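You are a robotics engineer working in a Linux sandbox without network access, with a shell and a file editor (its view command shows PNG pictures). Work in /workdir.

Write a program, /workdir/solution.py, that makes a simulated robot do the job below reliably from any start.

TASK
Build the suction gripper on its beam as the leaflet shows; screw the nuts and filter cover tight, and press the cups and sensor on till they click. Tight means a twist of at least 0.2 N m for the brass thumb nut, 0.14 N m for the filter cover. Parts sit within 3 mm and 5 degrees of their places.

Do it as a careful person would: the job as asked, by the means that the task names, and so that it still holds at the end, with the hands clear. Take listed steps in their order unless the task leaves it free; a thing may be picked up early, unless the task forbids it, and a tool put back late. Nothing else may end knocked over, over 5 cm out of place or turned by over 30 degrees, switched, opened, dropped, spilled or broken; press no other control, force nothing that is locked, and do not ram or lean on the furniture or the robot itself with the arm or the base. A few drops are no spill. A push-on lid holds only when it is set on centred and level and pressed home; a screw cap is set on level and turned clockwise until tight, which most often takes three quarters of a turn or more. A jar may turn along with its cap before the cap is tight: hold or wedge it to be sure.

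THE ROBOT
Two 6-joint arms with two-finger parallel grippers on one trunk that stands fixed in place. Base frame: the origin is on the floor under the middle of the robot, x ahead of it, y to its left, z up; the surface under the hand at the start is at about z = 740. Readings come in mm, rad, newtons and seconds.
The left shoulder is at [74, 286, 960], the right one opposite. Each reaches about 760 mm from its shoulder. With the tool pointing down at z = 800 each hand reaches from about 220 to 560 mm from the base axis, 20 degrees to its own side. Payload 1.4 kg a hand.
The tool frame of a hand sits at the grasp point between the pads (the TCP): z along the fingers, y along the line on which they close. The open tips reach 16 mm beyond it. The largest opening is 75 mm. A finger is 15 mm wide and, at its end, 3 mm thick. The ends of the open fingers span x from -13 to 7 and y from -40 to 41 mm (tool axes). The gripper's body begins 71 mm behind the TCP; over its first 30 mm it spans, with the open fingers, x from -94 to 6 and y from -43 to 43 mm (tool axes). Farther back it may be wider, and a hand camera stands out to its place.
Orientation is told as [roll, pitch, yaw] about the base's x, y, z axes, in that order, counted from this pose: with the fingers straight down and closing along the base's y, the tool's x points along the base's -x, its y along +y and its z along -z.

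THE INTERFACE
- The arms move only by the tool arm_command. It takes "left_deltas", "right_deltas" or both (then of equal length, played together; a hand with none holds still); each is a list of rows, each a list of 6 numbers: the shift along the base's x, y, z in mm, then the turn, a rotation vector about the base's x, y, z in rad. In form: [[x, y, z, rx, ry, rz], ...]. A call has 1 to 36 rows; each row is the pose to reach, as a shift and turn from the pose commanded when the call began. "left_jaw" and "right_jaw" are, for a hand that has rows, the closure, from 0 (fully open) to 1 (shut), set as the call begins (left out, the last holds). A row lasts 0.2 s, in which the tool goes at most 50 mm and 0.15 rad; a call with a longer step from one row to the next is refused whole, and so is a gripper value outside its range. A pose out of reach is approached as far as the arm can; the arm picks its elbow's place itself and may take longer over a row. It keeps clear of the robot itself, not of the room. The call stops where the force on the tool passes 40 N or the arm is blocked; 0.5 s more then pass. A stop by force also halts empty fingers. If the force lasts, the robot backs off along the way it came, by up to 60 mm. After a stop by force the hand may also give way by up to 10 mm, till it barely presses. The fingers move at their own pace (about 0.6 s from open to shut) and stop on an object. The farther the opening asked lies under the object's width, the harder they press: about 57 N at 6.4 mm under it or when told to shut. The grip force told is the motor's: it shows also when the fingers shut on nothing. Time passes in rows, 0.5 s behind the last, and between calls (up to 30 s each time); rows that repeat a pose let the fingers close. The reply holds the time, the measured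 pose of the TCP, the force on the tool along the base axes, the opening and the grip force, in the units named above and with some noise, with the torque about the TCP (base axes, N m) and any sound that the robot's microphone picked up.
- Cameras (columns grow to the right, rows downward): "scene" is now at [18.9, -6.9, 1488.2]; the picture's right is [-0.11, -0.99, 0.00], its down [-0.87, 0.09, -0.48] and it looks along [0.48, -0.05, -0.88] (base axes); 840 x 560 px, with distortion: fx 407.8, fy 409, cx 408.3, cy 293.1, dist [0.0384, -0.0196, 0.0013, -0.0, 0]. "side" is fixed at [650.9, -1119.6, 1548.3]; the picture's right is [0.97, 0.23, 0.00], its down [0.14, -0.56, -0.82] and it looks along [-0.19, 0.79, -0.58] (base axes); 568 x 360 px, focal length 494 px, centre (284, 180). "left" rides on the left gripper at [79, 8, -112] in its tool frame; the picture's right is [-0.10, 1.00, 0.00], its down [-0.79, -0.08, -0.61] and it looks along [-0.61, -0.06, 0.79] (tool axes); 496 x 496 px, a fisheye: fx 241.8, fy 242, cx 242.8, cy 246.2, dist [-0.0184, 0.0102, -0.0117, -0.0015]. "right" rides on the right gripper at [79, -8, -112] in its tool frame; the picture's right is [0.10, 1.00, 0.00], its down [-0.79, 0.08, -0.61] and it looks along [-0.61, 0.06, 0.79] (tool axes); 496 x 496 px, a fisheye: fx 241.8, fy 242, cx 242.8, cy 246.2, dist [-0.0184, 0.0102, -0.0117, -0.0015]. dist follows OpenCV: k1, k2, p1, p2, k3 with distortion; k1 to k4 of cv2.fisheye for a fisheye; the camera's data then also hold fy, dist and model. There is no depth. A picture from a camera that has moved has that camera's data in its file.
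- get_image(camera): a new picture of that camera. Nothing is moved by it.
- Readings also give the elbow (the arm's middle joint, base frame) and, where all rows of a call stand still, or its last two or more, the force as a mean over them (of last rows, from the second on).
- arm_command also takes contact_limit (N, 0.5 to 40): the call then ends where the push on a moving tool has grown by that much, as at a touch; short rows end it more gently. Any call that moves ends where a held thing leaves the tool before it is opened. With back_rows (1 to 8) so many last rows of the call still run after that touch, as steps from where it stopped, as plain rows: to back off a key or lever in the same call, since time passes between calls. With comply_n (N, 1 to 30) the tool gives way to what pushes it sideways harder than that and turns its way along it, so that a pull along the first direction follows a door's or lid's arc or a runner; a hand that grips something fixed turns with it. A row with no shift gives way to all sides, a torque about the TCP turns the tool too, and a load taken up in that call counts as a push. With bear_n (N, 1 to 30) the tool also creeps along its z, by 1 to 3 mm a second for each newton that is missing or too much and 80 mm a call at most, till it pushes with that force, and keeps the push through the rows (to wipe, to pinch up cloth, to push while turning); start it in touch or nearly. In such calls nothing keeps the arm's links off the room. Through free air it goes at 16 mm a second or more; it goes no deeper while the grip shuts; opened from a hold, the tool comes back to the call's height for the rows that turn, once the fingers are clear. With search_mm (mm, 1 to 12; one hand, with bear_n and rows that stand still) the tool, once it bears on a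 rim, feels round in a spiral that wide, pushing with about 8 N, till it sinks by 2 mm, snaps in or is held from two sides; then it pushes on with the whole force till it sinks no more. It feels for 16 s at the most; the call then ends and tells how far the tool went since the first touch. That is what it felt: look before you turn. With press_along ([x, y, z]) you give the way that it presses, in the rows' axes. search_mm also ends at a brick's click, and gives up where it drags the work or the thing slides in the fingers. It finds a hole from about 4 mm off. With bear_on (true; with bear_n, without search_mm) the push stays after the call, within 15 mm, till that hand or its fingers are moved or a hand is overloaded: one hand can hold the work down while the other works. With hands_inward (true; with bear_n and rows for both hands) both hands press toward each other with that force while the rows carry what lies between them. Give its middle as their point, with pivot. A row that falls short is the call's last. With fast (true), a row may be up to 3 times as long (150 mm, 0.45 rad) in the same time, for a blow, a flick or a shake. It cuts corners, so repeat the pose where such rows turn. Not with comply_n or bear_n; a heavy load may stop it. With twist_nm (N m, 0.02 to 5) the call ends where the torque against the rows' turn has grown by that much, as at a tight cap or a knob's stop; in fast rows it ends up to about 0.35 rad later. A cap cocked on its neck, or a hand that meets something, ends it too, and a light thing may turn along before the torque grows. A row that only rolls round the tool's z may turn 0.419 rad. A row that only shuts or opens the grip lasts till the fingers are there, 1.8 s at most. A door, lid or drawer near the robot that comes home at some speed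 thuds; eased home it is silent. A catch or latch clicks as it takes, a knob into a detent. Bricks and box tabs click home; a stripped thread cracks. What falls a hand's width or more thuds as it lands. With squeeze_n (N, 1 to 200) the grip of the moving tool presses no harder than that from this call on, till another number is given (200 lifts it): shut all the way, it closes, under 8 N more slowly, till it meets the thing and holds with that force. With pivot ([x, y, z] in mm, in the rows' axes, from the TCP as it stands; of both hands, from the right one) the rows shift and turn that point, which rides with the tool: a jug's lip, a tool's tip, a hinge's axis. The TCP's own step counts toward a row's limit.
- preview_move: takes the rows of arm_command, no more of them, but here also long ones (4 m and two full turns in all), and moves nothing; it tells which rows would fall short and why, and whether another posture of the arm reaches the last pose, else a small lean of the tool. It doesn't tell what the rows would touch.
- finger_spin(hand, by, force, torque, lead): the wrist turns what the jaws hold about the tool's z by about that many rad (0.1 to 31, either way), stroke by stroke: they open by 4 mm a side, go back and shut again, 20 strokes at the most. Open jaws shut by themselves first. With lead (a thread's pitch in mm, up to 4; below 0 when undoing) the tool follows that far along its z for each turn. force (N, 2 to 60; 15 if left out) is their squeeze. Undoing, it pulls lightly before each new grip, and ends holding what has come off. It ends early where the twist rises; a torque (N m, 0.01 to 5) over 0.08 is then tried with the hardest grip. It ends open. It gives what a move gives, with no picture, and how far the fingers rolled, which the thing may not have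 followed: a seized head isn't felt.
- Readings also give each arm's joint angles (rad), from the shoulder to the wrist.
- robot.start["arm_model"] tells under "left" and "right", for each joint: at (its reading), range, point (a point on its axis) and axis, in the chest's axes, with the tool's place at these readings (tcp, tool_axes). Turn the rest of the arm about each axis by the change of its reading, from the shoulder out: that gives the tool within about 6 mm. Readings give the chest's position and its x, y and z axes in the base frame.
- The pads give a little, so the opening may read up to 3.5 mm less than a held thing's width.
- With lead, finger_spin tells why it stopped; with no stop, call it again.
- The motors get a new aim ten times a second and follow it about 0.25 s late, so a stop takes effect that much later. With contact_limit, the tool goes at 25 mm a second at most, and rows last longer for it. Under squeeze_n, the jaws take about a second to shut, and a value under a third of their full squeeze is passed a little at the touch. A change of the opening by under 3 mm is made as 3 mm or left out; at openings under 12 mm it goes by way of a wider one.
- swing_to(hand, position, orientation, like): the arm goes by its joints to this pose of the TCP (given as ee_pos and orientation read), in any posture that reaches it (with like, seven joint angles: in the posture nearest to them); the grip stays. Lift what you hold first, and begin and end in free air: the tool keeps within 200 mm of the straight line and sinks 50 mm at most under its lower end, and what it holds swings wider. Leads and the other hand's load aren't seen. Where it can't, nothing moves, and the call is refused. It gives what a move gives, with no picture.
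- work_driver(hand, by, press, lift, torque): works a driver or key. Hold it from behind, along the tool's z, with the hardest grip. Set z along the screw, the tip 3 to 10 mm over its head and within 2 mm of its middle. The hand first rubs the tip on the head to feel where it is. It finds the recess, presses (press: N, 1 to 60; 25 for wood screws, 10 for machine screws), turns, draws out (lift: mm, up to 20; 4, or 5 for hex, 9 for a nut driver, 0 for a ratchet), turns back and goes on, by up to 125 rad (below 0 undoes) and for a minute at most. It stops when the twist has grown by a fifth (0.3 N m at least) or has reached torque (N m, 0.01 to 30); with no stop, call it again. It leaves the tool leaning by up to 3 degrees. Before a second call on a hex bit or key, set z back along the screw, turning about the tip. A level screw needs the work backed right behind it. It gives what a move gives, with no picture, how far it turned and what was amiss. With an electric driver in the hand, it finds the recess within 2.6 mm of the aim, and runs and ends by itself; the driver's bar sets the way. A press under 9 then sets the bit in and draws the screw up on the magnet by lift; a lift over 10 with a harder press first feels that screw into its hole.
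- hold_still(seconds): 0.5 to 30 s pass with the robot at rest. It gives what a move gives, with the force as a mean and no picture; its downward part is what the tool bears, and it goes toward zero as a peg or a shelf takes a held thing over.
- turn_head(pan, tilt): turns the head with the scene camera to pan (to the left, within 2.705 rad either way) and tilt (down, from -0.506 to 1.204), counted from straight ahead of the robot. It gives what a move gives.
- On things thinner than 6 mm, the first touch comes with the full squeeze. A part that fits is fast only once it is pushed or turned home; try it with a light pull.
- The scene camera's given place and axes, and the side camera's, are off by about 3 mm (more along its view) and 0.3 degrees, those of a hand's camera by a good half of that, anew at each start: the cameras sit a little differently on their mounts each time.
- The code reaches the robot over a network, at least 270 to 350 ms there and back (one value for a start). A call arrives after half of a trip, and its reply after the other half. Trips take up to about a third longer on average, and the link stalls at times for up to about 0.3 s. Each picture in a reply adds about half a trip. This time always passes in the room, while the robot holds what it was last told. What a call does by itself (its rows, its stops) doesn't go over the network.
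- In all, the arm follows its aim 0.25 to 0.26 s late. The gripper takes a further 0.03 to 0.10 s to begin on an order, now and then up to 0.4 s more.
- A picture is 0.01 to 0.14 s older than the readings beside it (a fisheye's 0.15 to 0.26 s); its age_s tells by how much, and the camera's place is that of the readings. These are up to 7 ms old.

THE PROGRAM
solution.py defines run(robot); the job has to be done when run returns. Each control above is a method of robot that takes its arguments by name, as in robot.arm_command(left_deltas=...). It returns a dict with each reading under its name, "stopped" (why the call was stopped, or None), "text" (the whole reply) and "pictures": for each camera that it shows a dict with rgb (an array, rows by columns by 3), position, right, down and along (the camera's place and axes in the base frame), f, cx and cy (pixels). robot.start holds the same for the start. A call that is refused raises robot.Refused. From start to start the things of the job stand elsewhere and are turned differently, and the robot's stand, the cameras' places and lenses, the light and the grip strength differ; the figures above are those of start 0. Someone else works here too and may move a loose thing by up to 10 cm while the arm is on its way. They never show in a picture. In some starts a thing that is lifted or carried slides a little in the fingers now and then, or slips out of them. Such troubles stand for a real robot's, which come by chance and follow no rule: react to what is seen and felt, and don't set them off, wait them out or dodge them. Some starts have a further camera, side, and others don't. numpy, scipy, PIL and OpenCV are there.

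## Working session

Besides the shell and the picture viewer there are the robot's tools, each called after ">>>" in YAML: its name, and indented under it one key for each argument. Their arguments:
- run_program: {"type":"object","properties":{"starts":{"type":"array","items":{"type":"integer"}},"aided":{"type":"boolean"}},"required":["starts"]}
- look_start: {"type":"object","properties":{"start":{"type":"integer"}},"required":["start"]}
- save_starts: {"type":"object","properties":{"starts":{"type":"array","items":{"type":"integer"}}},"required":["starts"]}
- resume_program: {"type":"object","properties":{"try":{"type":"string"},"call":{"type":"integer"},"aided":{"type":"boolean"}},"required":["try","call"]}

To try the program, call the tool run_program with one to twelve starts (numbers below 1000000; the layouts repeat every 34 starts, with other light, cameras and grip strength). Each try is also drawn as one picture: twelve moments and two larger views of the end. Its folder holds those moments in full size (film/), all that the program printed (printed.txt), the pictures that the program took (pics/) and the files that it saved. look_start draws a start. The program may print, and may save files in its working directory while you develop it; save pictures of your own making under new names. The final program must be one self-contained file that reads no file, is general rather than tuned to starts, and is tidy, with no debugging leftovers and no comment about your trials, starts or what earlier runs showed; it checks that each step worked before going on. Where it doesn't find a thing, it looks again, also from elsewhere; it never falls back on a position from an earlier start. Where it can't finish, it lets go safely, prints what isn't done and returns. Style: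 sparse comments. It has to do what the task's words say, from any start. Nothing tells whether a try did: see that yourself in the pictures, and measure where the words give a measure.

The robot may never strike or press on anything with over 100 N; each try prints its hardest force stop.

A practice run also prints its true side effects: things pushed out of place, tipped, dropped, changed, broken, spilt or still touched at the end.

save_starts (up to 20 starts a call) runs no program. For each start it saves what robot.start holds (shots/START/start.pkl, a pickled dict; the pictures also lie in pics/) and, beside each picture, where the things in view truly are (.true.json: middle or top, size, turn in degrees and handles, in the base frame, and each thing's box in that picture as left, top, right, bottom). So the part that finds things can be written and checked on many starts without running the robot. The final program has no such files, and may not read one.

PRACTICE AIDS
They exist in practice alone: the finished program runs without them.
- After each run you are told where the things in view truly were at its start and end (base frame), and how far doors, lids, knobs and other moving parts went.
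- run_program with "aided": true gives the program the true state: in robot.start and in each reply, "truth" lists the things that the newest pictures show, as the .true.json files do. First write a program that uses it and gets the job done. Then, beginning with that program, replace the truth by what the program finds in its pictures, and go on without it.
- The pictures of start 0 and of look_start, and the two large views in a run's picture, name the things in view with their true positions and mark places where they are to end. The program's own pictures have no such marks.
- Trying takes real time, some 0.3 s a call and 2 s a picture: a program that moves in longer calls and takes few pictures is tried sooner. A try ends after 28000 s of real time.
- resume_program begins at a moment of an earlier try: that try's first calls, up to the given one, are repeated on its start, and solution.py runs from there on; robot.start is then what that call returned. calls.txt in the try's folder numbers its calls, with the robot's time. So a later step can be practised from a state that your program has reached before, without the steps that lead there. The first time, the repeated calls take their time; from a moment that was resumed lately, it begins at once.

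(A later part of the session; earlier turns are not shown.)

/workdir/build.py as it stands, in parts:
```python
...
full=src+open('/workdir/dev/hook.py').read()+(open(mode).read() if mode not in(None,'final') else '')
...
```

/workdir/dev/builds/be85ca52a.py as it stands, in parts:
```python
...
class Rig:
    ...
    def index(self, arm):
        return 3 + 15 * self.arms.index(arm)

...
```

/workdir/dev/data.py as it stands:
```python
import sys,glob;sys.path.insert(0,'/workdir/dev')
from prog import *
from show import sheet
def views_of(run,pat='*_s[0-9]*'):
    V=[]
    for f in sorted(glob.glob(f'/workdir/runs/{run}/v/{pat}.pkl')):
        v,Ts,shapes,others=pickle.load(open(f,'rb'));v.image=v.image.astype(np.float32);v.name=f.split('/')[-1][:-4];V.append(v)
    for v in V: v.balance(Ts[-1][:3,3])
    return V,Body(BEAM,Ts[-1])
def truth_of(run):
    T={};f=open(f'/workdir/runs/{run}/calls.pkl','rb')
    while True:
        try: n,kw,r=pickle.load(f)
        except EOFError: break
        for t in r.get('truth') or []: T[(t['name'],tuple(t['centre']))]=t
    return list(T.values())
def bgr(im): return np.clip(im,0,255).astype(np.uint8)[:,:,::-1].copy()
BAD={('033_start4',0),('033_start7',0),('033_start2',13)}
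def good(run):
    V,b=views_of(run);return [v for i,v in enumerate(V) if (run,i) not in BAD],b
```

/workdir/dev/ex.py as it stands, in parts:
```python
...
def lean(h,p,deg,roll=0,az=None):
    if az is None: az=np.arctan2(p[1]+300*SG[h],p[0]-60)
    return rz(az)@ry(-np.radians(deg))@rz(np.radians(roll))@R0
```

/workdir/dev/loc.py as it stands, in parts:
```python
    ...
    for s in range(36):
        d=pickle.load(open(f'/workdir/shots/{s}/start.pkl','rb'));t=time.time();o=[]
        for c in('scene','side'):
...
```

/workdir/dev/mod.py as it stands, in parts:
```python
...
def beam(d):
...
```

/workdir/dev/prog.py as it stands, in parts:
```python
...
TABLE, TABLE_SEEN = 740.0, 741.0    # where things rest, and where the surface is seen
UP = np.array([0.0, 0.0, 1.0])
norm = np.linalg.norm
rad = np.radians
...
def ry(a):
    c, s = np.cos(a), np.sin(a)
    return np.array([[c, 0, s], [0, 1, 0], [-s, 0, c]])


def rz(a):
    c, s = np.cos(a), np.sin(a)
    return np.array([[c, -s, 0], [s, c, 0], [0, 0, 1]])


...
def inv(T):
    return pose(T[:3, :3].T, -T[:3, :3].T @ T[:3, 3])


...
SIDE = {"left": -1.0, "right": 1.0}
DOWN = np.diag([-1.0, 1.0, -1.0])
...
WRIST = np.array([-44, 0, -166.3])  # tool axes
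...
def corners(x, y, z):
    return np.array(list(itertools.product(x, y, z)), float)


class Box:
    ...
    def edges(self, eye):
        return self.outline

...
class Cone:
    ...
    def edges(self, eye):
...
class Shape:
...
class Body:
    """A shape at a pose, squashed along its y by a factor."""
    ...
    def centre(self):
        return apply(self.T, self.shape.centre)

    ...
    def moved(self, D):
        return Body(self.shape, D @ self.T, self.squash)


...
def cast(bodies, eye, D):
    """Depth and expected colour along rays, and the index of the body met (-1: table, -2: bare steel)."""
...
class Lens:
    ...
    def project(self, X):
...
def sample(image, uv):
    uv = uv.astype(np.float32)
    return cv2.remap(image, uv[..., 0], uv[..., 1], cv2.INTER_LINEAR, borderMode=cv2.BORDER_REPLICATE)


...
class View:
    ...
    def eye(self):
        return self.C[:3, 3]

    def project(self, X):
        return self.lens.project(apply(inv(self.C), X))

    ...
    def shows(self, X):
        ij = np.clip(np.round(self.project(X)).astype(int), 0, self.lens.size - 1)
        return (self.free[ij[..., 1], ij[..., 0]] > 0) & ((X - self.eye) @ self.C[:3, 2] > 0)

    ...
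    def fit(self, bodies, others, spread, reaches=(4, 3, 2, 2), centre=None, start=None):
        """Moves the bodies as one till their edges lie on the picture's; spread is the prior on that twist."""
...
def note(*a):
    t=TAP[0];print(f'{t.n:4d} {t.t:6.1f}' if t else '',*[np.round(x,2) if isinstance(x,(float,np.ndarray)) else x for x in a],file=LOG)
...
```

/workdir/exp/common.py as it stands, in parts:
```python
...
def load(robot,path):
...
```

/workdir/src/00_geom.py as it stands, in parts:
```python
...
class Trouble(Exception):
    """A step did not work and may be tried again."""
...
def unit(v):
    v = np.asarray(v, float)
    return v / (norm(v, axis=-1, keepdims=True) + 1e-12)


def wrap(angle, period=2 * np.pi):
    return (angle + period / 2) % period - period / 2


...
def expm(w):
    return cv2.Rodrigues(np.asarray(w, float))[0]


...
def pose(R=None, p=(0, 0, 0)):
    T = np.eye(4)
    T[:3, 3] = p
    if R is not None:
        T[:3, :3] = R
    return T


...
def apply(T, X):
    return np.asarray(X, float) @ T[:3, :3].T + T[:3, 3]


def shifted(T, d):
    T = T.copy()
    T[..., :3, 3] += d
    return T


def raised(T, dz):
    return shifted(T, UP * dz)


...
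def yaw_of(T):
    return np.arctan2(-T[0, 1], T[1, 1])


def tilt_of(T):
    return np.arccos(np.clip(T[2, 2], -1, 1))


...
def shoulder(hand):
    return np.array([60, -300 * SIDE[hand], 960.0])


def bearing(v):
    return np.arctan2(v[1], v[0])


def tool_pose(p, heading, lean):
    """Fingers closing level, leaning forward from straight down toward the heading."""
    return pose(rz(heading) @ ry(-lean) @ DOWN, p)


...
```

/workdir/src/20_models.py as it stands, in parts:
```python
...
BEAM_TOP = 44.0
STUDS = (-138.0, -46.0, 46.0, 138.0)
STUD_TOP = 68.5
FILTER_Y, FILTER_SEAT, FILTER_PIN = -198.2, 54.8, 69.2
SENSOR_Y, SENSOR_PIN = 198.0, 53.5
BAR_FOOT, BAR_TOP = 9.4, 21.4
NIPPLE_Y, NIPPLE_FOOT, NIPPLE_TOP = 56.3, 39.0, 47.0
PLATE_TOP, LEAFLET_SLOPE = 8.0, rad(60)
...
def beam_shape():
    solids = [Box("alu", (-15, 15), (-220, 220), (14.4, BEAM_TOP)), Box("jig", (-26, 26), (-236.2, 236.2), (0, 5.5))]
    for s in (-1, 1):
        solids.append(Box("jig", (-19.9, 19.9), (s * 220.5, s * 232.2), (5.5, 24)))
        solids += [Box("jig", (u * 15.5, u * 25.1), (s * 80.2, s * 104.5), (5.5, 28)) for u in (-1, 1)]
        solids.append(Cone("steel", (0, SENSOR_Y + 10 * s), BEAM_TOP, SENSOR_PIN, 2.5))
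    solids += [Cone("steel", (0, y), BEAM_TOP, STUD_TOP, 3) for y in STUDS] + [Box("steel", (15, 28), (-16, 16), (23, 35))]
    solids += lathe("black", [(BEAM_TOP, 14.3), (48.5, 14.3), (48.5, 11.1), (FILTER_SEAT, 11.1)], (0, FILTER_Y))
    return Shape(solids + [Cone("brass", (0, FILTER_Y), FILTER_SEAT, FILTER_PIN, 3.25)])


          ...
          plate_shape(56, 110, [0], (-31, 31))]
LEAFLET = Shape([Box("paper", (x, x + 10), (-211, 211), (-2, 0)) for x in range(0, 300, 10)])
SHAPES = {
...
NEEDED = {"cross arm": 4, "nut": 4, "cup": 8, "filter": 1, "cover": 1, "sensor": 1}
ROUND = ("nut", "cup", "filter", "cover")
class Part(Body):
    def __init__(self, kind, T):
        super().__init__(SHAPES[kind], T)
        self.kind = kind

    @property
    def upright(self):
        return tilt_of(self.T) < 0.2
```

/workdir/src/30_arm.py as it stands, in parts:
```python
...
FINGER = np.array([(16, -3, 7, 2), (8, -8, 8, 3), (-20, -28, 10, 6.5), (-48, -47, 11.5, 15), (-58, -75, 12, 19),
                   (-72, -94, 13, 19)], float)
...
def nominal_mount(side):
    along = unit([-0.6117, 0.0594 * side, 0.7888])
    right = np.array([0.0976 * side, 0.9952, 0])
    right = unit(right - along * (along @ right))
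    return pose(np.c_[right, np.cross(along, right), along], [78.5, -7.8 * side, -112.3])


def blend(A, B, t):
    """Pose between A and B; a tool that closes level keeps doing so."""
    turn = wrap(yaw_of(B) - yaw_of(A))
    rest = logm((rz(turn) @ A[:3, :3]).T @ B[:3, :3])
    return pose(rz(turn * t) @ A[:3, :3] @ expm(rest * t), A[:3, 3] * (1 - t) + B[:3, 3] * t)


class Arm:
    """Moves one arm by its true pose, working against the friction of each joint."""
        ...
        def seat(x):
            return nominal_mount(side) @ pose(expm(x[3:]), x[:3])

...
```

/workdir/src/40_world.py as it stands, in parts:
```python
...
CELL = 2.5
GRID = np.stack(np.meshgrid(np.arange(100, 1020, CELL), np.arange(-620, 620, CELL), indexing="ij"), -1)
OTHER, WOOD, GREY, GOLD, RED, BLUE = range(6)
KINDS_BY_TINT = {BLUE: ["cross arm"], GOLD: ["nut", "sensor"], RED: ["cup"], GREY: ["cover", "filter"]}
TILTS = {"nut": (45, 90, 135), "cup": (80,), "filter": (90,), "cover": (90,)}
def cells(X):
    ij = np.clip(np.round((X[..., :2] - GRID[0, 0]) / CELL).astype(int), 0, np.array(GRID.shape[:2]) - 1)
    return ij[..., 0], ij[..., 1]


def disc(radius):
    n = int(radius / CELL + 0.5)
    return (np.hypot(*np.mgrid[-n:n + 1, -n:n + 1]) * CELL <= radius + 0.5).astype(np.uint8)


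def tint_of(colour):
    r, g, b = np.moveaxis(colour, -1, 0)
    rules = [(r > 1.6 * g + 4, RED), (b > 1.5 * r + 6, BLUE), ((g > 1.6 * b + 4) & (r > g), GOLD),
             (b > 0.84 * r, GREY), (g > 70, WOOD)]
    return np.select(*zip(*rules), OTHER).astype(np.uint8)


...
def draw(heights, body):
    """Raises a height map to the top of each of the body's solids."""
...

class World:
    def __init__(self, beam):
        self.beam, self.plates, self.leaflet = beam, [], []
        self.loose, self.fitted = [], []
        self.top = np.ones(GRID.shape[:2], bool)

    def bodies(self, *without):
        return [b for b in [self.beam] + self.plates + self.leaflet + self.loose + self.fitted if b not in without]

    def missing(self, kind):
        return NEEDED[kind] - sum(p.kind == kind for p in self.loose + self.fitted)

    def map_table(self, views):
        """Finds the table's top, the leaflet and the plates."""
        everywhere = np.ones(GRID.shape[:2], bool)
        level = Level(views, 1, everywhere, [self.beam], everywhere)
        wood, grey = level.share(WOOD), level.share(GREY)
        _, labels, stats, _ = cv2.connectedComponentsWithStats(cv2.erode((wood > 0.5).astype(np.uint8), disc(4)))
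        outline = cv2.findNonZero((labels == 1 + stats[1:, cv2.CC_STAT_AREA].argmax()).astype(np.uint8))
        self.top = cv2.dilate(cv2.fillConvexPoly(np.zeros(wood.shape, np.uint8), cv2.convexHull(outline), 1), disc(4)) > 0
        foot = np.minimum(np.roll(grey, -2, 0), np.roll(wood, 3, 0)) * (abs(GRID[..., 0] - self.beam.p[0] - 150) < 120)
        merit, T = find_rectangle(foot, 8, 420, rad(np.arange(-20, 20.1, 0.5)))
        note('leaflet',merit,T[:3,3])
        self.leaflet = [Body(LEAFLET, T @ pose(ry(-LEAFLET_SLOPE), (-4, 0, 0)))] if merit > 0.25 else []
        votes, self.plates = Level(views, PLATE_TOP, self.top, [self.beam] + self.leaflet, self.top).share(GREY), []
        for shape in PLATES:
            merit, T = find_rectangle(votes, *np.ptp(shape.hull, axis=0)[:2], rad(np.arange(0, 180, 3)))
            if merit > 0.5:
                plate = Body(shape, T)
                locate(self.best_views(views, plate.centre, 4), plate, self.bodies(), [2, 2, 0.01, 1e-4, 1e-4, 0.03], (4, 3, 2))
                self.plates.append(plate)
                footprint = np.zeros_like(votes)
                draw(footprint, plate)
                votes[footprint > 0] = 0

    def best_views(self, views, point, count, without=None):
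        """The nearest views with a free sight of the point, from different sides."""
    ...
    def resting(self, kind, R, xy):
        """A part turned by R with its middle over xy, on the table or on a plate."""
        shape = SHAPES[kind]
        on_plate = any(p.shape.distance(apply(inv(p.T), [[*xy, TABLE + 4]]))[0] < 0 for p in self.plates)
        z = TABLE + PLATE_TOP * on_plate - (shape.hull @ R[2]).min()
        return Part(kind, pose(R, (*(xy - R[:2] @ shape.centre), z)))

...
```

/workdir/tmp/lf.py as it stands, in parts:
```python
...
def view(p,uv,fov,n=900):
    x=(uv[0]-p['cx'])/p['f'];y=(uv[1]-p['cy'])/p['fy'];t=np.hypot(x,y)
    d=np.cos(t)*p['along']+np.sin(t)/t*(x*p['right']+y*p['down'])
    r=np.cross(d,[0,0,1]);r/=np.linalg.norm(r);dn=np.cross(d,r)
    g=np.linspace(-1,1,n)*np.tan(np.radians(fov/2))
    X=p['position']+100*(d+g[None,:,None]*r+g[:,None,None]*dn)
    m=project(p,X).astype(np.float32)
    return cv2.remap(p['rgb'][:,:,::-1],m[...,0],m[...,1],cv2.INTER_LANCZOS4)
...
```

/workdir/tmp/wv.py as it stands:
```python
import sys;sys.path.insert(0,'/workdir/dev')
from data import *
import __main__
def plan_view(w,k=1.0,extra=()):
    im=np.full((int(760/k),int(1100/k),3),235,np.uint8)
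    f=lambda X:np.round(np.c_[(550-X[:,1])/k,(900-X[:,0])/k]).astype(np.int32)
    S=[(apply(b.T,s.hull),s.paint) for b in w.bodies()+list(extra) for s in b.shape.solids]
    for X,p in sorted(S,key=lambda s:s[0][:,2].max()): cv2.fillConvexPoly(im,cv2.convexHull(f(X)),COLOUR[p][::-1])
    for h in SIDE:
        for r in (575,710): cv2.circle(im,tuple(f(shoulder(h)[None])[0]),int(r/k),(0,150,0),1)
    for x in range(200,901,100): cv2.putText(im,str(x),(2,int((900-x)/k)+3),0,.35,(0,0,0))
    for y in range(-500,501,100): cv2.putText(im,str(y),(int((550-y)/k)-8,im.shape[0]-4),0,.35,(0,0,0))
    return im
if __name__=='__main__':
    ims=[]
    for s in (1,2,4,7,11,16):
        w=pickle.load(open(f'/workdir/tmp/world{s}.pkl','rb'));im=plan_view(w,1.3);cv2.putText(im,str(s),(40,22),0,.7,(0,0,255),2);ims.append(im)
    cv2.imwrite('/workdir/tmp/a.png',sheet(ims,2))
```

```bash
cd /workdir; python3 - <<'E'
p='src/20_models.py';s=open(p).read()
s=s.replace('LEAFLET = Shape([Box("paper", (x, x + 10), (-211, 211), (-2, 0)) for x in range(0, 300, 10)])','LEAFLET = Shape([Box("paper", (0, 300), (-211, 211), (-2, 0))])')
s=s.replace('''        self.kind = kind

    @property
    def upright(self):
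        return tilt_of(self.T) < 0.2
''','''        self.kind, self.doubt = kind, 1.2

    @property
    def upright(self):
        return tilt_of(self.T) < 0.2


class Seat(Part):
    """The place of a part on the beam or on a cross arm; once filled, that part."""

    def __init__(self, kind, parent, p, R=None):
        self.parent, self.local = parent, pose(R, p)
        self.filled = self.fast = False
        super().__init__(kind, self.home)

    @property
    def home(self):
        return self.parent.T @ self.local


def seats_on(beam):
    foot = BEAM_TOP - BAR_FOOT
    bars = [Seat("cross arm", beam, (0, y, foot), rz(np.pi / 2)) for y in STUDS]
    return (bars + [Seat("nut", beam, (0, y, foot + BAR_TOP)) for y in STUDS]
            + [Seat("cup", bar, (0, y, NIPPLE_FOOT)) for y in (-NIPPLE_Y, NIPPLE_Y) for bar in bars]
            + [Seat("filter", beam, (0, FILTER_Y, FILTER_SEAT)), Seat("cover", beam, (0, FILTER_Y, COVER_SEAT)),
               Seat("sensor", beam, (0, SENSOR_Y, BEAM_TOP))])
''')
s=s.replace('FILTER_Y, FILTER_SEAT, FILTER_PIN = -198.2, 54.8, 69.2','FILTER_Y, FILTER_SEAT, FILTER_PIN, COVER_SEAT = -198.2, 54.8, 69.2, 48.5').replace('(48.5, 14.3), (48.5, 11.1)','(COVER_SEAT, 14.3), (COVER_SEAT, 11.1)')
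open(p,'w').write(s)
p='src/40_world.py';s=open(p).read()
a=s.index('class World:');b=s.index('    def map_table(')
s=s[:a]+'''class World:
    def __init__(self, beam):
        self.beam, self.seats = beam, seats_on(beam)
        self.plates, self.leaflet, self.loose = [], [], []
        self.top, self.wall = np.ones(GRID.shape[:2], bool), np.inf

    @property
    def fitted(self):
        return [seat for seat in self.seats if seat.filled]

    def bodies(self, *without):
        return [b for b in [self.beam] + self.plates + self.leaflet + self.loose + self.fitted if b not in without]

    def around(self, body, reach=150):
        return [b for b in self.bodies(body) if norm(b.centre - body.centre) < b.shape.radius + body.shape.radius + reach]

    def missing(self, kind):
        return max(NEEDED[kind] - sum(p.kind == kind for p in self.loose + self.fitted), 0)

    def ground(self):
        """Heights of the table, the robot's own platform and the leaflet."""
        heights = np.where(GRID[..., 0] < PLATFORM[0], PLATFORM[1], TABLE).astype(np.float32)
        for body in self.leaflet:
            foot = (GRID - body.p[:2]) @ rz(yaw_of(body.T))[:2, :2]
            under = (foot[..., 0] > -3) & (abs(foot[..., 1]) < body.shape.hull[:, 1].max() + 3)
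            heights[under] += np.minimum((foot[under, 0] + 3) * np.tan(LEAFLET_SLOPE), 270)
        return heights

'''+s[b:]
s=s.replace('''        foot = np.minimum(np.roll(grey''','''        self.wall = GRID[self.top][:, 1].max()
        foot = np.minimum(np.roll(grey''')
s=s.replace('OTHER, WOOD, GREY','PLATFORM = 160, 865     # front edge and top of the platform that carries the arms\nOTHER, WOOD, GREY')
s+='''
    def absent(self, view, part, fit):
        """Whether a view shows plainly that the part is not where it was."""
        if fit.count < 15 or fit.score > 0.4:
            return False
        points = apply(fit.D @ part.T, part.shape.centre + 0.6 * (part.shape.edges(UP)[0] - part.shape.centre))
        points = points[view.shows(points)]
        _, colour, who = cast([part.moved(fit.D)] + self.around(part), view.eye, unit(points - view.eye))
        if (who == 0).sum() < 20:
            return False
        seen = sample(view.image, view.project(points[who == 0])[None])[0]
        agree = np.mean(tint_of(seen) == tint_of(colour[who == 0]))
        note('   absent?', part.kind, part.centre, fit.score, fit.count, agree)
        return agree < 0.5 or fit.score < 0.08

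    def recheck(self, view, point, without):
        """Forgets the parts near a point that have been moved. Returns whether there were any."""
        near = [p for p in self.loose if p is not without and norm(p.centre - point) < 130 + p.shape.radius]
        spread = [2.5, 2.5, 1.0, 1e-4, 1e-4, 0.03]
        gone = [p for p in near if self.absent(view, p, view.fit([p], self.around(p), spread, (5, 3, 2), p.centre))]
        self.loose = [p for p in self.loose if p not in gone]
        return bool(gone)
'''
open(p,'w').write(s)
p='src/30_arm.py';s=open(p).read()
s=s.replace('''def blend(A, B, t):
    """Pose between A and B; a tool that closes level keeps doing so."""
    turn = wrap(yaw_of(B) - yaw_of(A))
''','''def blend(A, B, t, turn=None):
    """Pose between A and B; a tool that closes level keeps doing so."""
    turn = wrap(yaw_of(B) - yaw_of(A)) if turn is None else turn
''')
open(p,'w').write(s)
E
cat > src/50_plan.py <<'E'


# ---------------------------------------------------------------- planning

GRIP = np.array([1.0, 0, 8])    # tool axes: the middle of a hold
TIP = np.array([6.0, 0, 15.5])  # and where the shut fingers press
LEAN_STEP = rad(5)
LEANS, HEADINGS = np.arange(-7, 12) * LEAN_STEP, rad(np.arange(-180, 180, 7.5))
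RELAY = 3.0                     # cost of setting a part down and taking it up again

# A handle closes along one of the part's axes, or on something round where the axis is None.
Handle = namedtuple("Handle", "point axis width cost lift", defaults=(0, 0))
HANDLES = {
    "cross arm": [Handle((0, y, 19), 0, 22, cost) for y, cost in ((0, 0), (-28, 2), (28, 2), (-56, 6), (56, 6))]
    + [Handle((0, y, 35), None, 10.6, 7) for y in (-NIPPLE_Y, NIPPLE_Y)],
    "nut": [Handle((0, 0, 13), None, 25.5), Handle((0, 0, 13), None, 25.5, 2, 4.5)],
    "cup": [Handle((0, 0, 13), None, 22.8), Handle((0, 0, 13), None, 22.8, 2, 5.5)],
    "filter": [Handle((0, 0, 16), None, 16), Handle((0, 0, 16), None, 16, 2, 5.5)],
    "cover": [Handle((0, 0, 24), None, 29.6)],
    "sensor": [Handle((0, 0, 20), 1, 33.8), Handle((0, 0, 20), 0, 18, 0.5)],
}
Hold = namedtuple("Hold", "arm handle opening point headings costs")
Move = namedtuple("Move", "cost part hold heading lean seat spot end_heading end_lean", defaults=(None,) * 8)
NO_MOVE = Move(np.inf)


def cheapest(moves):
    return min(moves, key=lambda move: move.cost, default=NO_MOVE)


def lowest_index(costs):
    return np.unravel_index(costs.argmin(), costs.shape)


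def grasp_pose(point, heading, lean, reach=GRIP):
    return tool_pose(point, heading, lean) @ pose(None, -reach)


@functools.lru_cache(None)
def hand_cloud(hand, opening):
    """Points on the fingers, the gripper's body, the camera and the wrist, in tool axes."""
    z = np.arange(16, -72, -3.0)
    back, front, thick = (np.interp(-z, -FINGER[:, 0], FINGER[:, k]) for k in (1, 2, 3))
    fingers = [np.c_[x, s * (opening / 2 + k * thick), z] for s in (-1, 1) for x in (back, front) for k in (0, 1)]
    tips = corners((-0.5, 2, 4.5), (-opening / 2 - 1, opening / 2 + 1), [16])
    across = np.linspace(-46, 46, 11)
    body = [corners(np.linspace(-94, 13, 12), across, [-65]), corners((-94, 13), across, (-74, -83, -92, -100))]
    camera = apply(nominal_mount(SIDE[hand]), corners((-12, -4, 4, 12), (-12, -4, 4, 12), (-22, -10, 2)))
    wrist = WRIST + 58 * unit(corners(*[(-3, -1, 1, 3)] * 3))
    return np.vstack(fingers + [tips] + body + [camera, wrist]).astype(np.float32)


class Relief:
    """Height map of the table, widened by several margins."""

    MARGINS = (0, 2.5, 5, 7.5, 10)

    def __init__(self, world, without=None, ghosts=()):
        heights = world.ground()
        for body in world.bodies(without, *world.leaflet) + list(ghosts):
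            draw(heights, body)
        self.levels, self.wall = [cv2.dilate(heights, disc(margin)) for margin in self.MARGINS], world.wall

    @staticmethod
    def place(poses, cloud):
        poses = poses.astype(np.float32)
        return cloud @ poses[:, :3, :3].transpose(0, 2, 1) + poses[:, None, :3, 3]

    def clearance(self, poses, cloud):
        """Room round the cloud at each pose; room under it counts for more than room beside it."""
        X = self.place(poses, cloud)
        (i, j), z = cells(X), X[..., 2]
        room, near = np.full(z.shape, 12.0), z - self.levels[-1][i, j] < 5
        i, j, z = i[near], j[near], z[near]
        room[near] = np.min([np.hypot(max(margin - CELL / 2, 0), 2.5 * np.maximum(z - heights[i, j], 0))
                             for margin, heights in zip(self.MARGINS, self.levels)], 0)
        return np.minimum(room.min(1), 0.5 * (self.wall - X[..., 1].max(1)))

    def headroom(self, poses, cloud):
        X = self.place(poses, cloud)
        return (X[..., 2] - cv2.dilate(self.levels[-1], disc(10))[cells(X)]).min(1)


def lean_cost(lean):
    return ((lean - rad(18)) / rad(28))**2


def rate(arm, relief, point, headings, opening, reach=GRIP):
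    """How awkward it is to have the hand at a point, for each heading and lean."""
    T = np.tile(np.eye(4), (len(headings), len(LEANS), 1, 1))
    T[..., :3, :3] = np.array([rz(h) for h in headings])[:, None] @ np.array([ry(-lean) @ DOWN for lean in LEANS])
    T[..., :3, 3] = point - T[..., :3, :3] @ reach
    slack = np.minimum(arm.slack(T), arm.slack(raised(T, 30)) + 0.06)
    room = np.zeros(slack.shape)
    room[slack > 0.12] = relief.clearance(T[slack > 0.12], hand_cloud(arm.name, round(opening)))
    turn = wrap(headings - bearing(point - shoulder(arm.name)))[:, None]
    costs = lean_cost(LEANS) + (turn / rad(75))**2 + 20 * np.maximum(0.45 - slack, 0)**2 + 0.14 * np.maximum(7.5 - room, 0)**2
    return np.where(room > 1.5, costs, np.inf)


def closings(part, handle):
    """Where the fingers take a handle, and the headings at which they close level on it."""
    point, axis = apply(part.T, handle.point), part.T[:3, 2]
    point[2] = max(point[2], apply(part.T, part.shape.hull)[:, 2].min() + 12.5) + handle.lift
    if handle.axis is None:
        return point, HEADINGS if abs(axis[2]) > 0.97 else bearing(axis) + np.array([0, np.pi])
    across = part.T[:3, handle.axis]
    return point, bearing(across) + np.array([-0.5, 0.5] if abs(across[2]) < 0.25 else []) * np.pi


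def tippings(part, heading):
    """Ways to set down a part held at this heading: lean steps to make, the tip that leaves it at rest, and the cost."""
    ahead, aside, up = part.T[:3, 2] @ rz(heading)
    if part.upright or abs(aside) > 0.3:
        return [(0, 0.0, 0.0)]
    ways = []
    for rest in (0, np.pi / 2, -np.pi / 2):
        tip = wrap(np.arctan2(ahead, up) - rest)
        for steps in range(-len(LEANS) + 1, len(LEANS)):
            short = abs(tip - steps * LEAN_STEP)
            if short < rad(19) and abs(steps) <= abs(tip) / LEAN_STEP + 0.5:
                ways.append((steps, tip, (short / rad(14))**2))
    return ways


def stepped(costs, steps):
    """Costs over the leans, read so many steps further on."""
    k = np.arange(len(LEANS)) + steps
    return np.where((k >= 0) & (k < len(LEANS)), costs[..., k % len(LEANS)], np.inf)


class Planner:
    """Chooses hands, holds and places for the things as they stand now."""

    def __init__(self, world, arms):
        self.world, self.arms, self.relief, self.placings = world, arms, Relief(world), {}

    def holds(self, part, relief):
        found, best = [], np.inf
        for handle, (spare, extra) in itertools.product(HANDLES[part.kind], ((16, 0), (9, 1.5))):
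            point, headings = closings(part, handle)
            extra += handle.cost
            if len(headings) == 0 or (len(headings) > 2 and best < extra + 1):
                continue
            trailing = (part.centre - point)[:2] @ [np.cos(headings), np.sin(headings)] < -15
            for arm in self.arms:
                costs = rate(arm, relief, point, headings, handle.width + spare) + extra
                costs[np.ix_(trailing, LEANS > rad(31))] = np.inf
                if np.isfinite(costs.min()):
                    found.append(Hold(arm, handle, handle.width + spare, point, headings, costs))
                    best = min(best, costs.min())
        return found

    def effort(self, part, ghosts=()):
        """The cost of the easiest hold on a part."""
        return min([hold.costs.min() for hold in self.holds(part, Relief(self.world, part, ghosts))] + [np.inf])

    def placing(self, seat, arm, handle, turn):
        """Headings and costs for holding a part at its seat, with room to turn it to and fro."""
        key = seat, arm, handle, turn
        if key not in self.placings:
            point, headings = closings(Part(seat.kind, seat.home @ pose(rz(turn))), handle)
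            costs = sum(rate(arm, self.relief, point, headings + swing, handle.width + 12) for swing in (-0.22, 0.22))
            self.placings[key] = headings, costs + 3.0 * (LEANS < 0)
        return self.placings[key]

    def ease(self, seat):
        handles = [handle for handle in HANDLES[seat.kind] if handle.cost < 3]
        return min(self.placing(seat, arm, handle, 0)[1].min() + handle.cost for arm in self.arms for handle in handles)

    def direct(self, part, holds, seat):
        """The best way to carry a part to its seat in one hold."""
        moves = []
        for hold in holds if part.upright else ():
            if part.kind in ROUND:
                headings, costs = self.placing(seat, hold.arm, hold.handle, 0)
                total = hold.costs.min(0) + costs.min(0)
                k = total.argmin()
                moves.append(Move(total[k], part, hold, hold.headings[hold.costs[:, k].argmin()], LEANS[k],
                                  seat, None, headings[costs[:, k].argmin()], LEANS[k]))
            for turn in (0, np.pi) if hold.handle.axis is not None and hold.handle.cost < 3 else ():
                headings, costs = self.placing(seat, hold.arm, hold.handle, turn)
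                i, k = lowest_index(hold.costs + costs)
                moves.append(Move(hold.costs[i, k] + costs[i, k], part, hold, hold.headings[i], LEANS[k],
                                  seat, None, headings[i], LEANS[k]))
        return cheapest(moves)

    def ghosts(self, kind, bars=None):
        """What will stand on the beam, or on some of its cross arms, by the last part of a kind."""
        order = list(NEEDED)
        return [seat for seat in self.world.seats if not seat.filled and order.index(seat.kind) <= order.index(kind)
                and (bars is None or any(abs(seat.p[1] - bar.p[1]) < 20 for bar in bars))]

    def spots(self, part):
        """Free places on the table, and a map of the room round each cell."""
        taken = np.zeros(GRID.shape[:2], np.float32)
        for body in self.world.bodies(part) + self.ghosts("sensor"):
            draw(taken, body)
        room = cv2.distanceTransform(((taken == 0) & self.world.top).astype(np.uint8), cv2.DIST_L2, 5) * CELL
        reach = np.array([norm(GRID - shoulder(hand)[:2], axis=-1) for hand in SIDE])
        merit = np.where((room > 27) & (reach.min(0) < 620), np.minimum(room, 50) - 0.04 * abs(reach - 470).mean(0), -99)
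        found = []
        while merit.max() > -99 and len(found) < 22:
            found.append(GRID[lowest_index(-merit)])
            merit[norm(GRID - found[-1], axis=-1) < 50] = -99
        return found, room

    def onward(self, part, relief, seats):
        """What it will cost to bring a part to one of the seats from where it would then rest."""
        holds, ease = self.holds(part, relief), min(map(self.ease, seats))
        costs = [hold.costs.min() + 3 * RELAY + ease for hold in holds] + [np.inf]
        if part.upright:
            return min([c - RELAY for c in costs] + [self.direct(part, holds, seat).cost for seat in seats])
        for hold in holds:
            for heading, row in zip(hold.headings, hold.costs) if len(hold.headings) == 2 else ():
                costs += [(row + stepped(lean_cost(LEANS), steps)).min() + cost + RELAY + ease
                          for steps, tip, cost in tippings(part, heading)
                          if (ry(-tip) @ rz(-heading) @ part.T[:3, 2])[2] > 0.9]
        return min(costs)

    def puts(self, part, holds, spots):
        """Ways to set a part down elsewhere: the move, the part at rest there, and a key for its like."""
        relief, headings, tables = Relief(self.world, part), HEADINGS[::2], {}
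        for hold in holds:
            spins = part.kind in ROUND and len(hold.headings) > 2
            for i in [None] if spins else np.argsort(hold.costs.min(1))[:2]:
                rows = hold.costs.argmin(0) if spins else np.full(len(LEANS), i)
                pick, heading = hold.costs[rows, np.arange(len(LEANS))], hold.headings[rows[0]]
                local = pose(rz(-heading)) @ shifted(part.T, -hold.point)
                for steps, tip, extra in tippings(part, heading):
                    if not np.isfinite((pick + stepped(0 * LEANS, steps)).min()):
                        continue
                    tipped = pose(ry(-steps * LEAN_STEP)) @ local
                    height = round(0.5 - apply(tipped, part.shape.hull)[:, 2].min() / 2) * 2 - 1
                    rest = ry(-tip) @ local[:3, :3]
                    plain = part.kind in ROUND and rest[2, 2] > 0.9
                    for n, spot in enumerate(spots):
                        key = hold.arm, n, height, hold.opening
                        if key not in tables:
                            tables[key] = rate(hold.arm, relief, np.r_[spot, TABLE + height], headings, hold.opening)
                        total = pick + stepped(tables[key], steps) + extra + RELAY
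                        for j in [lowest_index(total)[0]] if plain else np.flatnonzero(np.isfinite(total.min(1))):
                            k, R = total[j].argmin(), rz(headings[j])
                            move = Move(total[j, k], part, hold, hold.headings[rows[k]], LEANS[k],
                                        None, spot, headings[j], LEANS[k] + steps * LEAN_STEP)
                            xy = spot + R[:2] @ apply(tipped, part.shape.centre)
                            yield move, R @ rest, xy, (n, plain or tuple(np.round(5 * R @ rest)[:, 1:].flat))

    def relocation(self, part, holds, seats):
        """The best way to set a part down where it is easier to take to one of the seats."""
        later, (spots, room) = Relief(self.world, part, self.ghosts(part.kind)), self.spots(part)
        outline, ease = part.shape.edges(UP)[0], min(map(self.ease, seats))
        best, known = NO_MOVE, {}
        for move, R, xy, key in sorted(self.puts(part, holds, spots), key=lambda put: put[0].cost):
            if move.cost + ease >= best.cost:
                break
            if move.cost + ease + (RELAY + 2) * (R[2, 2] < 0.9) >= best.cost:
                continue
            if key not in known:
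                there = self.world.resting(part.kind, R, xy)
                free = room[cells(apply(there.T, outline))].min()
                known[key] = self.onward(there, later, seats) + (max(36 - free, 0) / 14)**2 if free > 10 else np.inf
            best = cheapest([best, move._replace(cost=move.cost + known[key])])
        return best

    def open_seats(self, kind):
        return [seat for seat in self.world.seats if seat.kind == kind and not seat.filled]

    def clearing(self, part):
        return self.relocation(part, self.holds(part, Relief(self.world, part)), self.open_seats(part.kind))

    def next_move(self, kind):
        parts, seats = [part for part in self.world.loose if part.kind == kind], self.open_seats(kind)
        holds = [self.holds(part, Relief(self.world, part)) for part in parts]
        effort = np.array([min([hold.costs.min() for hold in ways] + [200]) for ways in holds])
        direct = [[self.direct(part, ways, seat) for seat in seats] for part, ways in zip(parts, holds)]
        relayed = effort[:, None] + RELAY + np.minimum([self.ease(seat) for seat in seats], 200)
        costs = np.minimum([[move.cost for move in row] for row in direct], relayed + 1.5)
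        due = np.array([seat.p[0] > max(other.p[0] for other in seats) - 50 for seat in seats])
        urge = np.zeros(len(parts))
        if kind == "cross arm":
            urge = np.minimum([self.effort(part, self.ghosts(kind)) for part in parts], effort + 20) - effort
        pairs = [(i, j) for i, j in zip(*linear_sum_assignment(costs * (1 + 0.2 * due)))]
        for i, j in sorted(pairs, key=lambda p: (not due[p[1]], costs[p] - urge[p[0]])):
            move = direct[i][j]
            if move.cost > relayed[i, j] + 0.5:
                move = cheapest([move, self.relocation(parts[i], holds[i], [seats[j]])])
            if np.isfinite(move.cost):
                return self.rescue(move) or move
        return cheapest(self.clearing(other) for part in parts for other in self.world.loose
                        if other is not part and norm(other.centre - part.centre) < other.shape.radius + 50)

    def rescue(self, move):
        """A move for a part that this cross arm and what goes on it would shut in."""
        if move.seat is None or move.part.kind != "cross arm":
            return None
        bars = [seat for seat in self.world.fitted if seat.kind == "cross arm"] + [move.seat]
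        for part in sorted(self.world.loose, key=lambda part: part.p[0]):
            if part is not move.part and part.centre[0] > self.world.beam.p[0] - 150:
                later = self.effort(part, self.ghosts(part.kind, bars))
                if later > 4 and later > self.effort(part) + 1.5:
                    clearing = self.clearing(part)
                    if np.isfinite(clearing.cost):
                        return clearing
        return None

    def stance(self, point, opening, reach=GRIP, without=None):
        """The best hand for a point, with its heading and lean."""
        relief = Relief(self.world, without)
        tables = [rate(arm, relief, point, HEADINGS, opening, reach) for arm in self.arms]
        n, i, k = lowest_index(np.array(tables))
        if not np.isfinite(tables[n][i, k]):
            raise Trouble("no hand reaches there")
        return self.arms[n], HEADINGS[i], LEANS[k]

    def sweep(self, seat, opening):
        """The best hand and lean for screwing a part, and the headings between which it turns."""
        relief, point, best = Relief(self.world, seat), apply(seat.home, HANDLES[seat.kind][0].point), (np.inf,)
        for arm in self.arms:
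            costs = rate(arm, relief, point, HEADINGS, opening) + 3.0 * (LEANS < 0)
            for steps in range(3, 17):
                window = np.array([np.roll(costs, -n, 0) for n in range(steps + 1)])
                total = window.max(0) + window.mean(0) + 3 * (16 / steps - 1)
                i, k = lowest_index(total)
                if total[i, k] < best[0]:
                    best = total[i, k], arm, LEANS[k], HEADINGS[i] + steps * rad(7.5), HEADINGS[i]
        if not np.isfinite(best[0]):
            raise Trouble(f"no room to turn the {seat.kind}")
        return best[1:]
E
python3 build.py; cat > tmp/p1.py <<'E'
import sys;sys.path.insert(0,'/workdir/dev');sys.path.insert(0,'/workdir/tmp')
from data import *
import mock
from wv import plan_view
def describe(m): return f"{m.cost:5.1f} {m.part.kind:9s} at {m.part.centre[:2].round()} tilt {np.degrees(tilt_of(m.part.T)):.0f} {m.hold.arm.name} h{m.hold.handle.point,m.hold.handle.axis,m.hold.handle.lift} o{m.hold.opening:.0f} pick({np.degrees(wrap(m.heading)):.0f},{np.degrees(m.lean):.0f}) -> {'SEAT '+str(m.seat.p[:2].round()) if m.seat else m.spot} ({np.degrees(wrap(m.end_heading)):.0f},{np.degrees(m.end_lean):.0f})"
def simulate(w,arms,verbose=True):
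    n=0;t0=time.time()
    for kind in NEEDED:
        while any(not s.filled for s in w.seats if s.kind==kind):
            t=time.time();P=Planner(w,arms);m=P.next_move(kind);n+=1
            if m.part is None or n>60: print('STUCK',kind,[p.centre.round() for p in w.loose if p.kind==kind]);return
            extra=''
            if m.seat:
                m.seat.filled=True;w.loose.remove(m.part)
                if kind in('nut','cover'): a,l,h0,h1=Planner(w,arms).sweep(m.seat,HANDLES[kind][0].width+14);extra=f'sweep {a.name} {np.degrees([l,h0,h1]).round()}'
                if kind in('cup','sensor'): a,h,l=Planner(w,arms).stance(m.seat.p+UP*22,0,TIP,m.seat);extra=f'press {a.name} {np.degrees([h,l]).round()}'
            else:
                D=grasp_pose(np.r_[m.spot,750],m.end_heading,m.end_lean)@inv(grasp_pose(m.hold.point,m.heading,m.lean));T=D@m.part.T
                if verbose: line=describe(m)
                R=T[:3,:3]
                if R[2,2]>.9: R=rz(yaw_of(T))
                else: ax=np.cross(R[:,2],UP);R=expm(-unit(ax)*np.arcsin(R[2,2]))@R
                new=w.resting(m.part.kind,R,apply(T,m.part.shape.centre)[:2]);w.loose[w.loose.index(m.part)]=new
            if verbose: print(describe(m),extra,f'{time.time()-t:.1f}s')
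    print('moves',n,'time',round(time.time()-t0))
if __name__=='__main__':
  for s in eval(sys.argv[1]):
    old=pickle.load(open(f'/workdir/tmp/world{s}.pkl','rb'));w=World(old.beam);w.plates=old.plates;w.leaflet=[Body(LEAFLET,b.T) for b in old.leaflet];w.top=old.top;w.wall=GRID[w.top][:,1].max()
    w.loose=[Part(p.kind,p.T) for p in old.loose];print('=====',s,w.beam.p,w.wall)
    start=type('R',(),dict(start=pickle.load(open(f'/workdir/shots/{s}/start.pkl','rb'))))
    simulate(w,[Arm(start,h) for h in SIDE])
E
python3 tmp/p1.py "[7,1]"
```

```text
===== 7 [537.57 -24.1  740.  ] 445.0
 13.4 sensor    at [443. -76.] tilt 90 left h((0, 0, 20), 1, 0) o43 pick(-91,45) -> [372.5 252.5] (45,-30)  1.4s
  3.3 cup       at [ 494. -106.] tilt 0 right h((0, 0, 13), None, 0) o39 pick(-7,20) -> [ 467.5 -405. ] (-15,20)  1.0s
  2.4 cross arm at [317.  25.] tilt 0 right h((0, 28, 19), 0, 0) o38 pick(63,20) -> SEAT [538. -70.] (0,20)  0.4s
  2.6 cross arm at [403.  57.] tilt 0 right h((0, -28, 19), 0, 0) o38 pick(90,20) -> SEAT [ 538. -162.] (0,20)  0.4s
  4.3 cup       at [616. -19.] tilt 0 left h((0, 0, 13), None, 0) o39 pick(-30,40) -> [370. -15.] (-45,40)  0.9s
  2.9 cross arm at [333. 188.] tilt 0 left h((0, 28, 19), 0, 0) o38 pick(-70,20) -> SEAT [537.  22.] (0,20)  0.3s
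  3.5 cross arm at [431. 246.] tilt 0 left h((0, 28, 19), 0, 0) o38 pick(-88,20) -> SEAT [537. 114.] (0,20)  0.2s
  0.2 nut       at [340. 303.] tilt 0 left h((0, 0, 13), None, 0) o42 pick(0,25) -> SEAT [537.  22.] (-30,25) sweep left [ 30.  30. -90.] 0.2s
  0.3 nut       at [280. 340.] tilt 0 left h((0, 0, 13), None, 0) o42 pick(45,15) -> SEAT [537. 114.] (-22,15) sweep left [ 20.  37. -82.] 0.2s
  1.4 nut       at [343. 353.] tilt 0 left h((0, 0, 13), None, 0) o42 pick(45,35) -> SEAT [538. -70.] (-38,35) sweep right [ 20.  82. -30.] 0.1s
  3.2 nut       at [637. 337.] tilt 0 left h((0, 0, 13), None, 0) o42 pick(0,25) -> [322.5  27.5] (-45,25)  0.4s
  0.1 nut       at [322.  28.] tilt 0 right h((0, 0, 13), None, 0) o42 pick(52,20) -> SEAT [ 538. -162.] (15,20) sweep right [ 20.  75. -45.] 0.1s
  0.2 cup       at [453.  87.] tilt 0 right h((0, 0, 13), None, 0) o39 pick(45,25) -> SEAT [ 594. -162.] (15,25) press right [15. 25.] 0.4s
  0.2 cup       at [ 296. -102.] tilt 0 left h((0, 0, 13), None, 0) o39 pick(-60,25) -> SEAT [593. 114.] (-22,25) press left [-22.  30.] 0.4s
  1.2 cup       at [370. -15.] tilt 0 left h((0, 0, 13), None, 0) o39 pick(-45,35) -> SEAT [594.  22.] (-30,35) press left [-30.  35.] 0.4s
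  1.7 cup       at [ 607. -206.] tilt 0 right h((0, 0, 13), None, 0) o39 pick(75,30) -> SEAT [594. -70.] (22,30) press right [22. 30.] 0.3s
  0.1 cup       at [ 467. -405.] tilt 0 right h((0, 0, 13), None, 0) o39 pick(-15,20) -> SEAT [481.  22.] (38,20) press right [38. 20.] 0.3s
  0.1 cup       at [ 413. -376.] tilt 0 right h((0, 0, 13), None, 0) o39 pick(-15,20) -> SEAT [481. -70.] (30,20) press right [30. 20.] 0.3s
  0.1 cup       at [ 369. -289.] tilt 0 right h((0, 0, 13), None, 0) o39 pick(0,20) -> SEAT [ 482. -162.] (15,20) press right [15. 20.] 0.2s
  0.7 cup       at [450. -12.] tilt 0 right h((0, 0, 13), None, 0) o39 pick(38,30) -> SEAT [481. 114.] (45,30) press left [-22.  20.] 0.1s
  0.3 filter    at [ 642. -258.] tilt 0 right h((0, 0, 16), None, 0) o32 pick(7,25) -> SEAT [ 538. -222.] (7,25)  0.1s
  0.1 cover     at [ 449. -267.] tilt 0 right h((0, 0, 24), None, 0) o46 pick(7,20) -> SEAT [ 538. -222.] (7,20) sweep right [ 20.  67. -53.] 0.1s
  0.7 sensor    at [371. 251.] tilt 0 left h((0, 0, 20), 1, 0) o50 pick(45,20) -> SEAT [537. 174.] (0,20) press left [-15.  20.] 0.1s
moves 23 time 8
===== 1 [593.55  32.25 740.  ] 502.5
  2.9 cross arm at [514. -26.] tilt 0 right h((0, -28, 19), 0, 0) o38 pick(91,20) -> SEAT [ 593. -106.] (-0,20)  0.4s
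  9.4 cup       at [654.  22.] tilt 0 left h((0, 0, 13), None, 5.5) o39 pick(-15,40) -> [380.   52.5] (-45,40)  0.8s
  4.7 nut       at [667.  83.] tilt 0 left h((0, 0, 13), None, 0) o42 pick(-15,40) -> [462.5 192.5] (-15,40)  0.7s
  4.1 cross arm at [488. 301.] tilt 0 left h((0, 28, 19), 0, 0) o38 pick(-81,25) -> SEAT [594.  78.] (-0,25)  0.3s
  4.1 cross arm at [420. 137.] tilt 0 right h((0, -28, 19), 0, 0) o38 pick(107,30) -> SEAT [593. -14.] (-0,30)  0.3s
  4.3 cross arm at [400. 340.] tilt 0 left h((0, -28, 19), 0, 0) o38 pick(-79,30) -> SEAT [594. 170.] (-0,30)  0.2s
  0.1 nut       at [462. 193.] tilt 0 left h((0, 0, 13), None, 0) o42 pick(-15,20) -> SEAT [594. 170.] (-15,20) sweep left [ 30.  45. -75.] 0.2s
  0.8 nut       at [510. 160.] tilt 0 left h((0, 0, 13), None, 0) o42 pick(15,30) -> SEAT [594.  78.] (-22,30) sweep left [ 35.  30. -75.] 0.1s
  1.5 nut       at [460. 438.] tilt 0 left h((0, 0, 13), None, 0) o42 pick(7,35) -> SEAT [593. -14.] (-30,35) sweep right [ 40.  68. -15.] 0.1s
  4.0 nut       at [733. 348.] tilt 0 left h((0, 0, 13), None, 0) o42 pick(7,50) -> SEAT [ 593. -106.] (-38,50) sweep right [ 35.  75. -30.] 0.1s
  1.2 cup       at [380.  53.] tilt 0 left h((0, 0, 13), None, 0) o39 pick(-38,35) -> SEAT [650. 170.] (-15,35) press left [-15.  35.] 0.4s
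  1.9 cup       at [ 403. -225.] tilt 0 left h((0, 0, 13), None, 0) o39 pick(-60,40) -> SEAT [650.  78.] (-22,40) press left [-22.  40.] 0.3s
  1.9 cup       at [ 549. -368.] tilt 0 right h((0, 0, 13), None, 0) o39 pick(-7,40) -> SEAT [ 649. -106.] (15,40) press right [15. 40.] 0.3s
  3.1 cup       at [ 720. -206.] tilt 0 right h((0, 0, 13), None, 0) o39 pick(7,45) -> SEAT [650. -14.] (22,45) press right [22. 45.] 0.2s
  0.1 cup       at [360. 114.] tilt 0 left h((0, 0, 13), None, 0) o39 pick(-30,20) -> SEAT [538. 170.] (-15,20) press left [-15.  20.] 0.2s
  0.2 cup       at [ 522. -166.] tilt 0 right h((0, 0, 13), None, 0) o39 pick(-7,20) -> SEAT [ 537. -106.] (22,20) press right [22. 20.] 0.2s
  0.2 cup       at [382. -86.] tilt 0 left h((0, 0, 13), None, 0) o39 pick(-75,20) -> SEAT [537.  78.] (-22,20) press left [-22.  20.] 0.1s
  7.8 cup       at [ 368. -161.] tilt 83 right h((0, 0, 13), None, 0) o39 pick(14,50) -> [ 375. -225.] (15,-20)  3.3s
  0.2 cup       at [ 374. -225.] tilt 0 right h((0, 0, 13), None, 0) o39 pick(15,25) -> SEAT [537. -14.] (30,25) press right [30. 25.] 0.1s
  0.1 filter    at [ 487. -377.] tilt 0 right h((0, 0, 16), None, 0) o32 pick(-7,20) -> SEAT [ 593. -166.] (15,20)  0.0s
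  0.1 cover     at [ 516. -212.] tilt 0 right h((0, 0, 24), None, 0) o46 pick(7,20) -> SEAT [ 593. -166.] (15,20) sweep right [ 30.  75. -45.] 0.1s
  9.3 sensor    at [ 471. -273.] tilt 90 right h((0, 0, 20), 1, 0) o50 pick(-49,-20) -> [475.  177.5] (15,55)  1.7s
  0.3 sensor    at [477. 178.] tilt 0 left h((0, 0, 20), 1, 0) o50 pick(15,20) -> SEAT [594. 230.] (-0,20) press left [-7. 20.] 0.0s
moves 23 time 10
```

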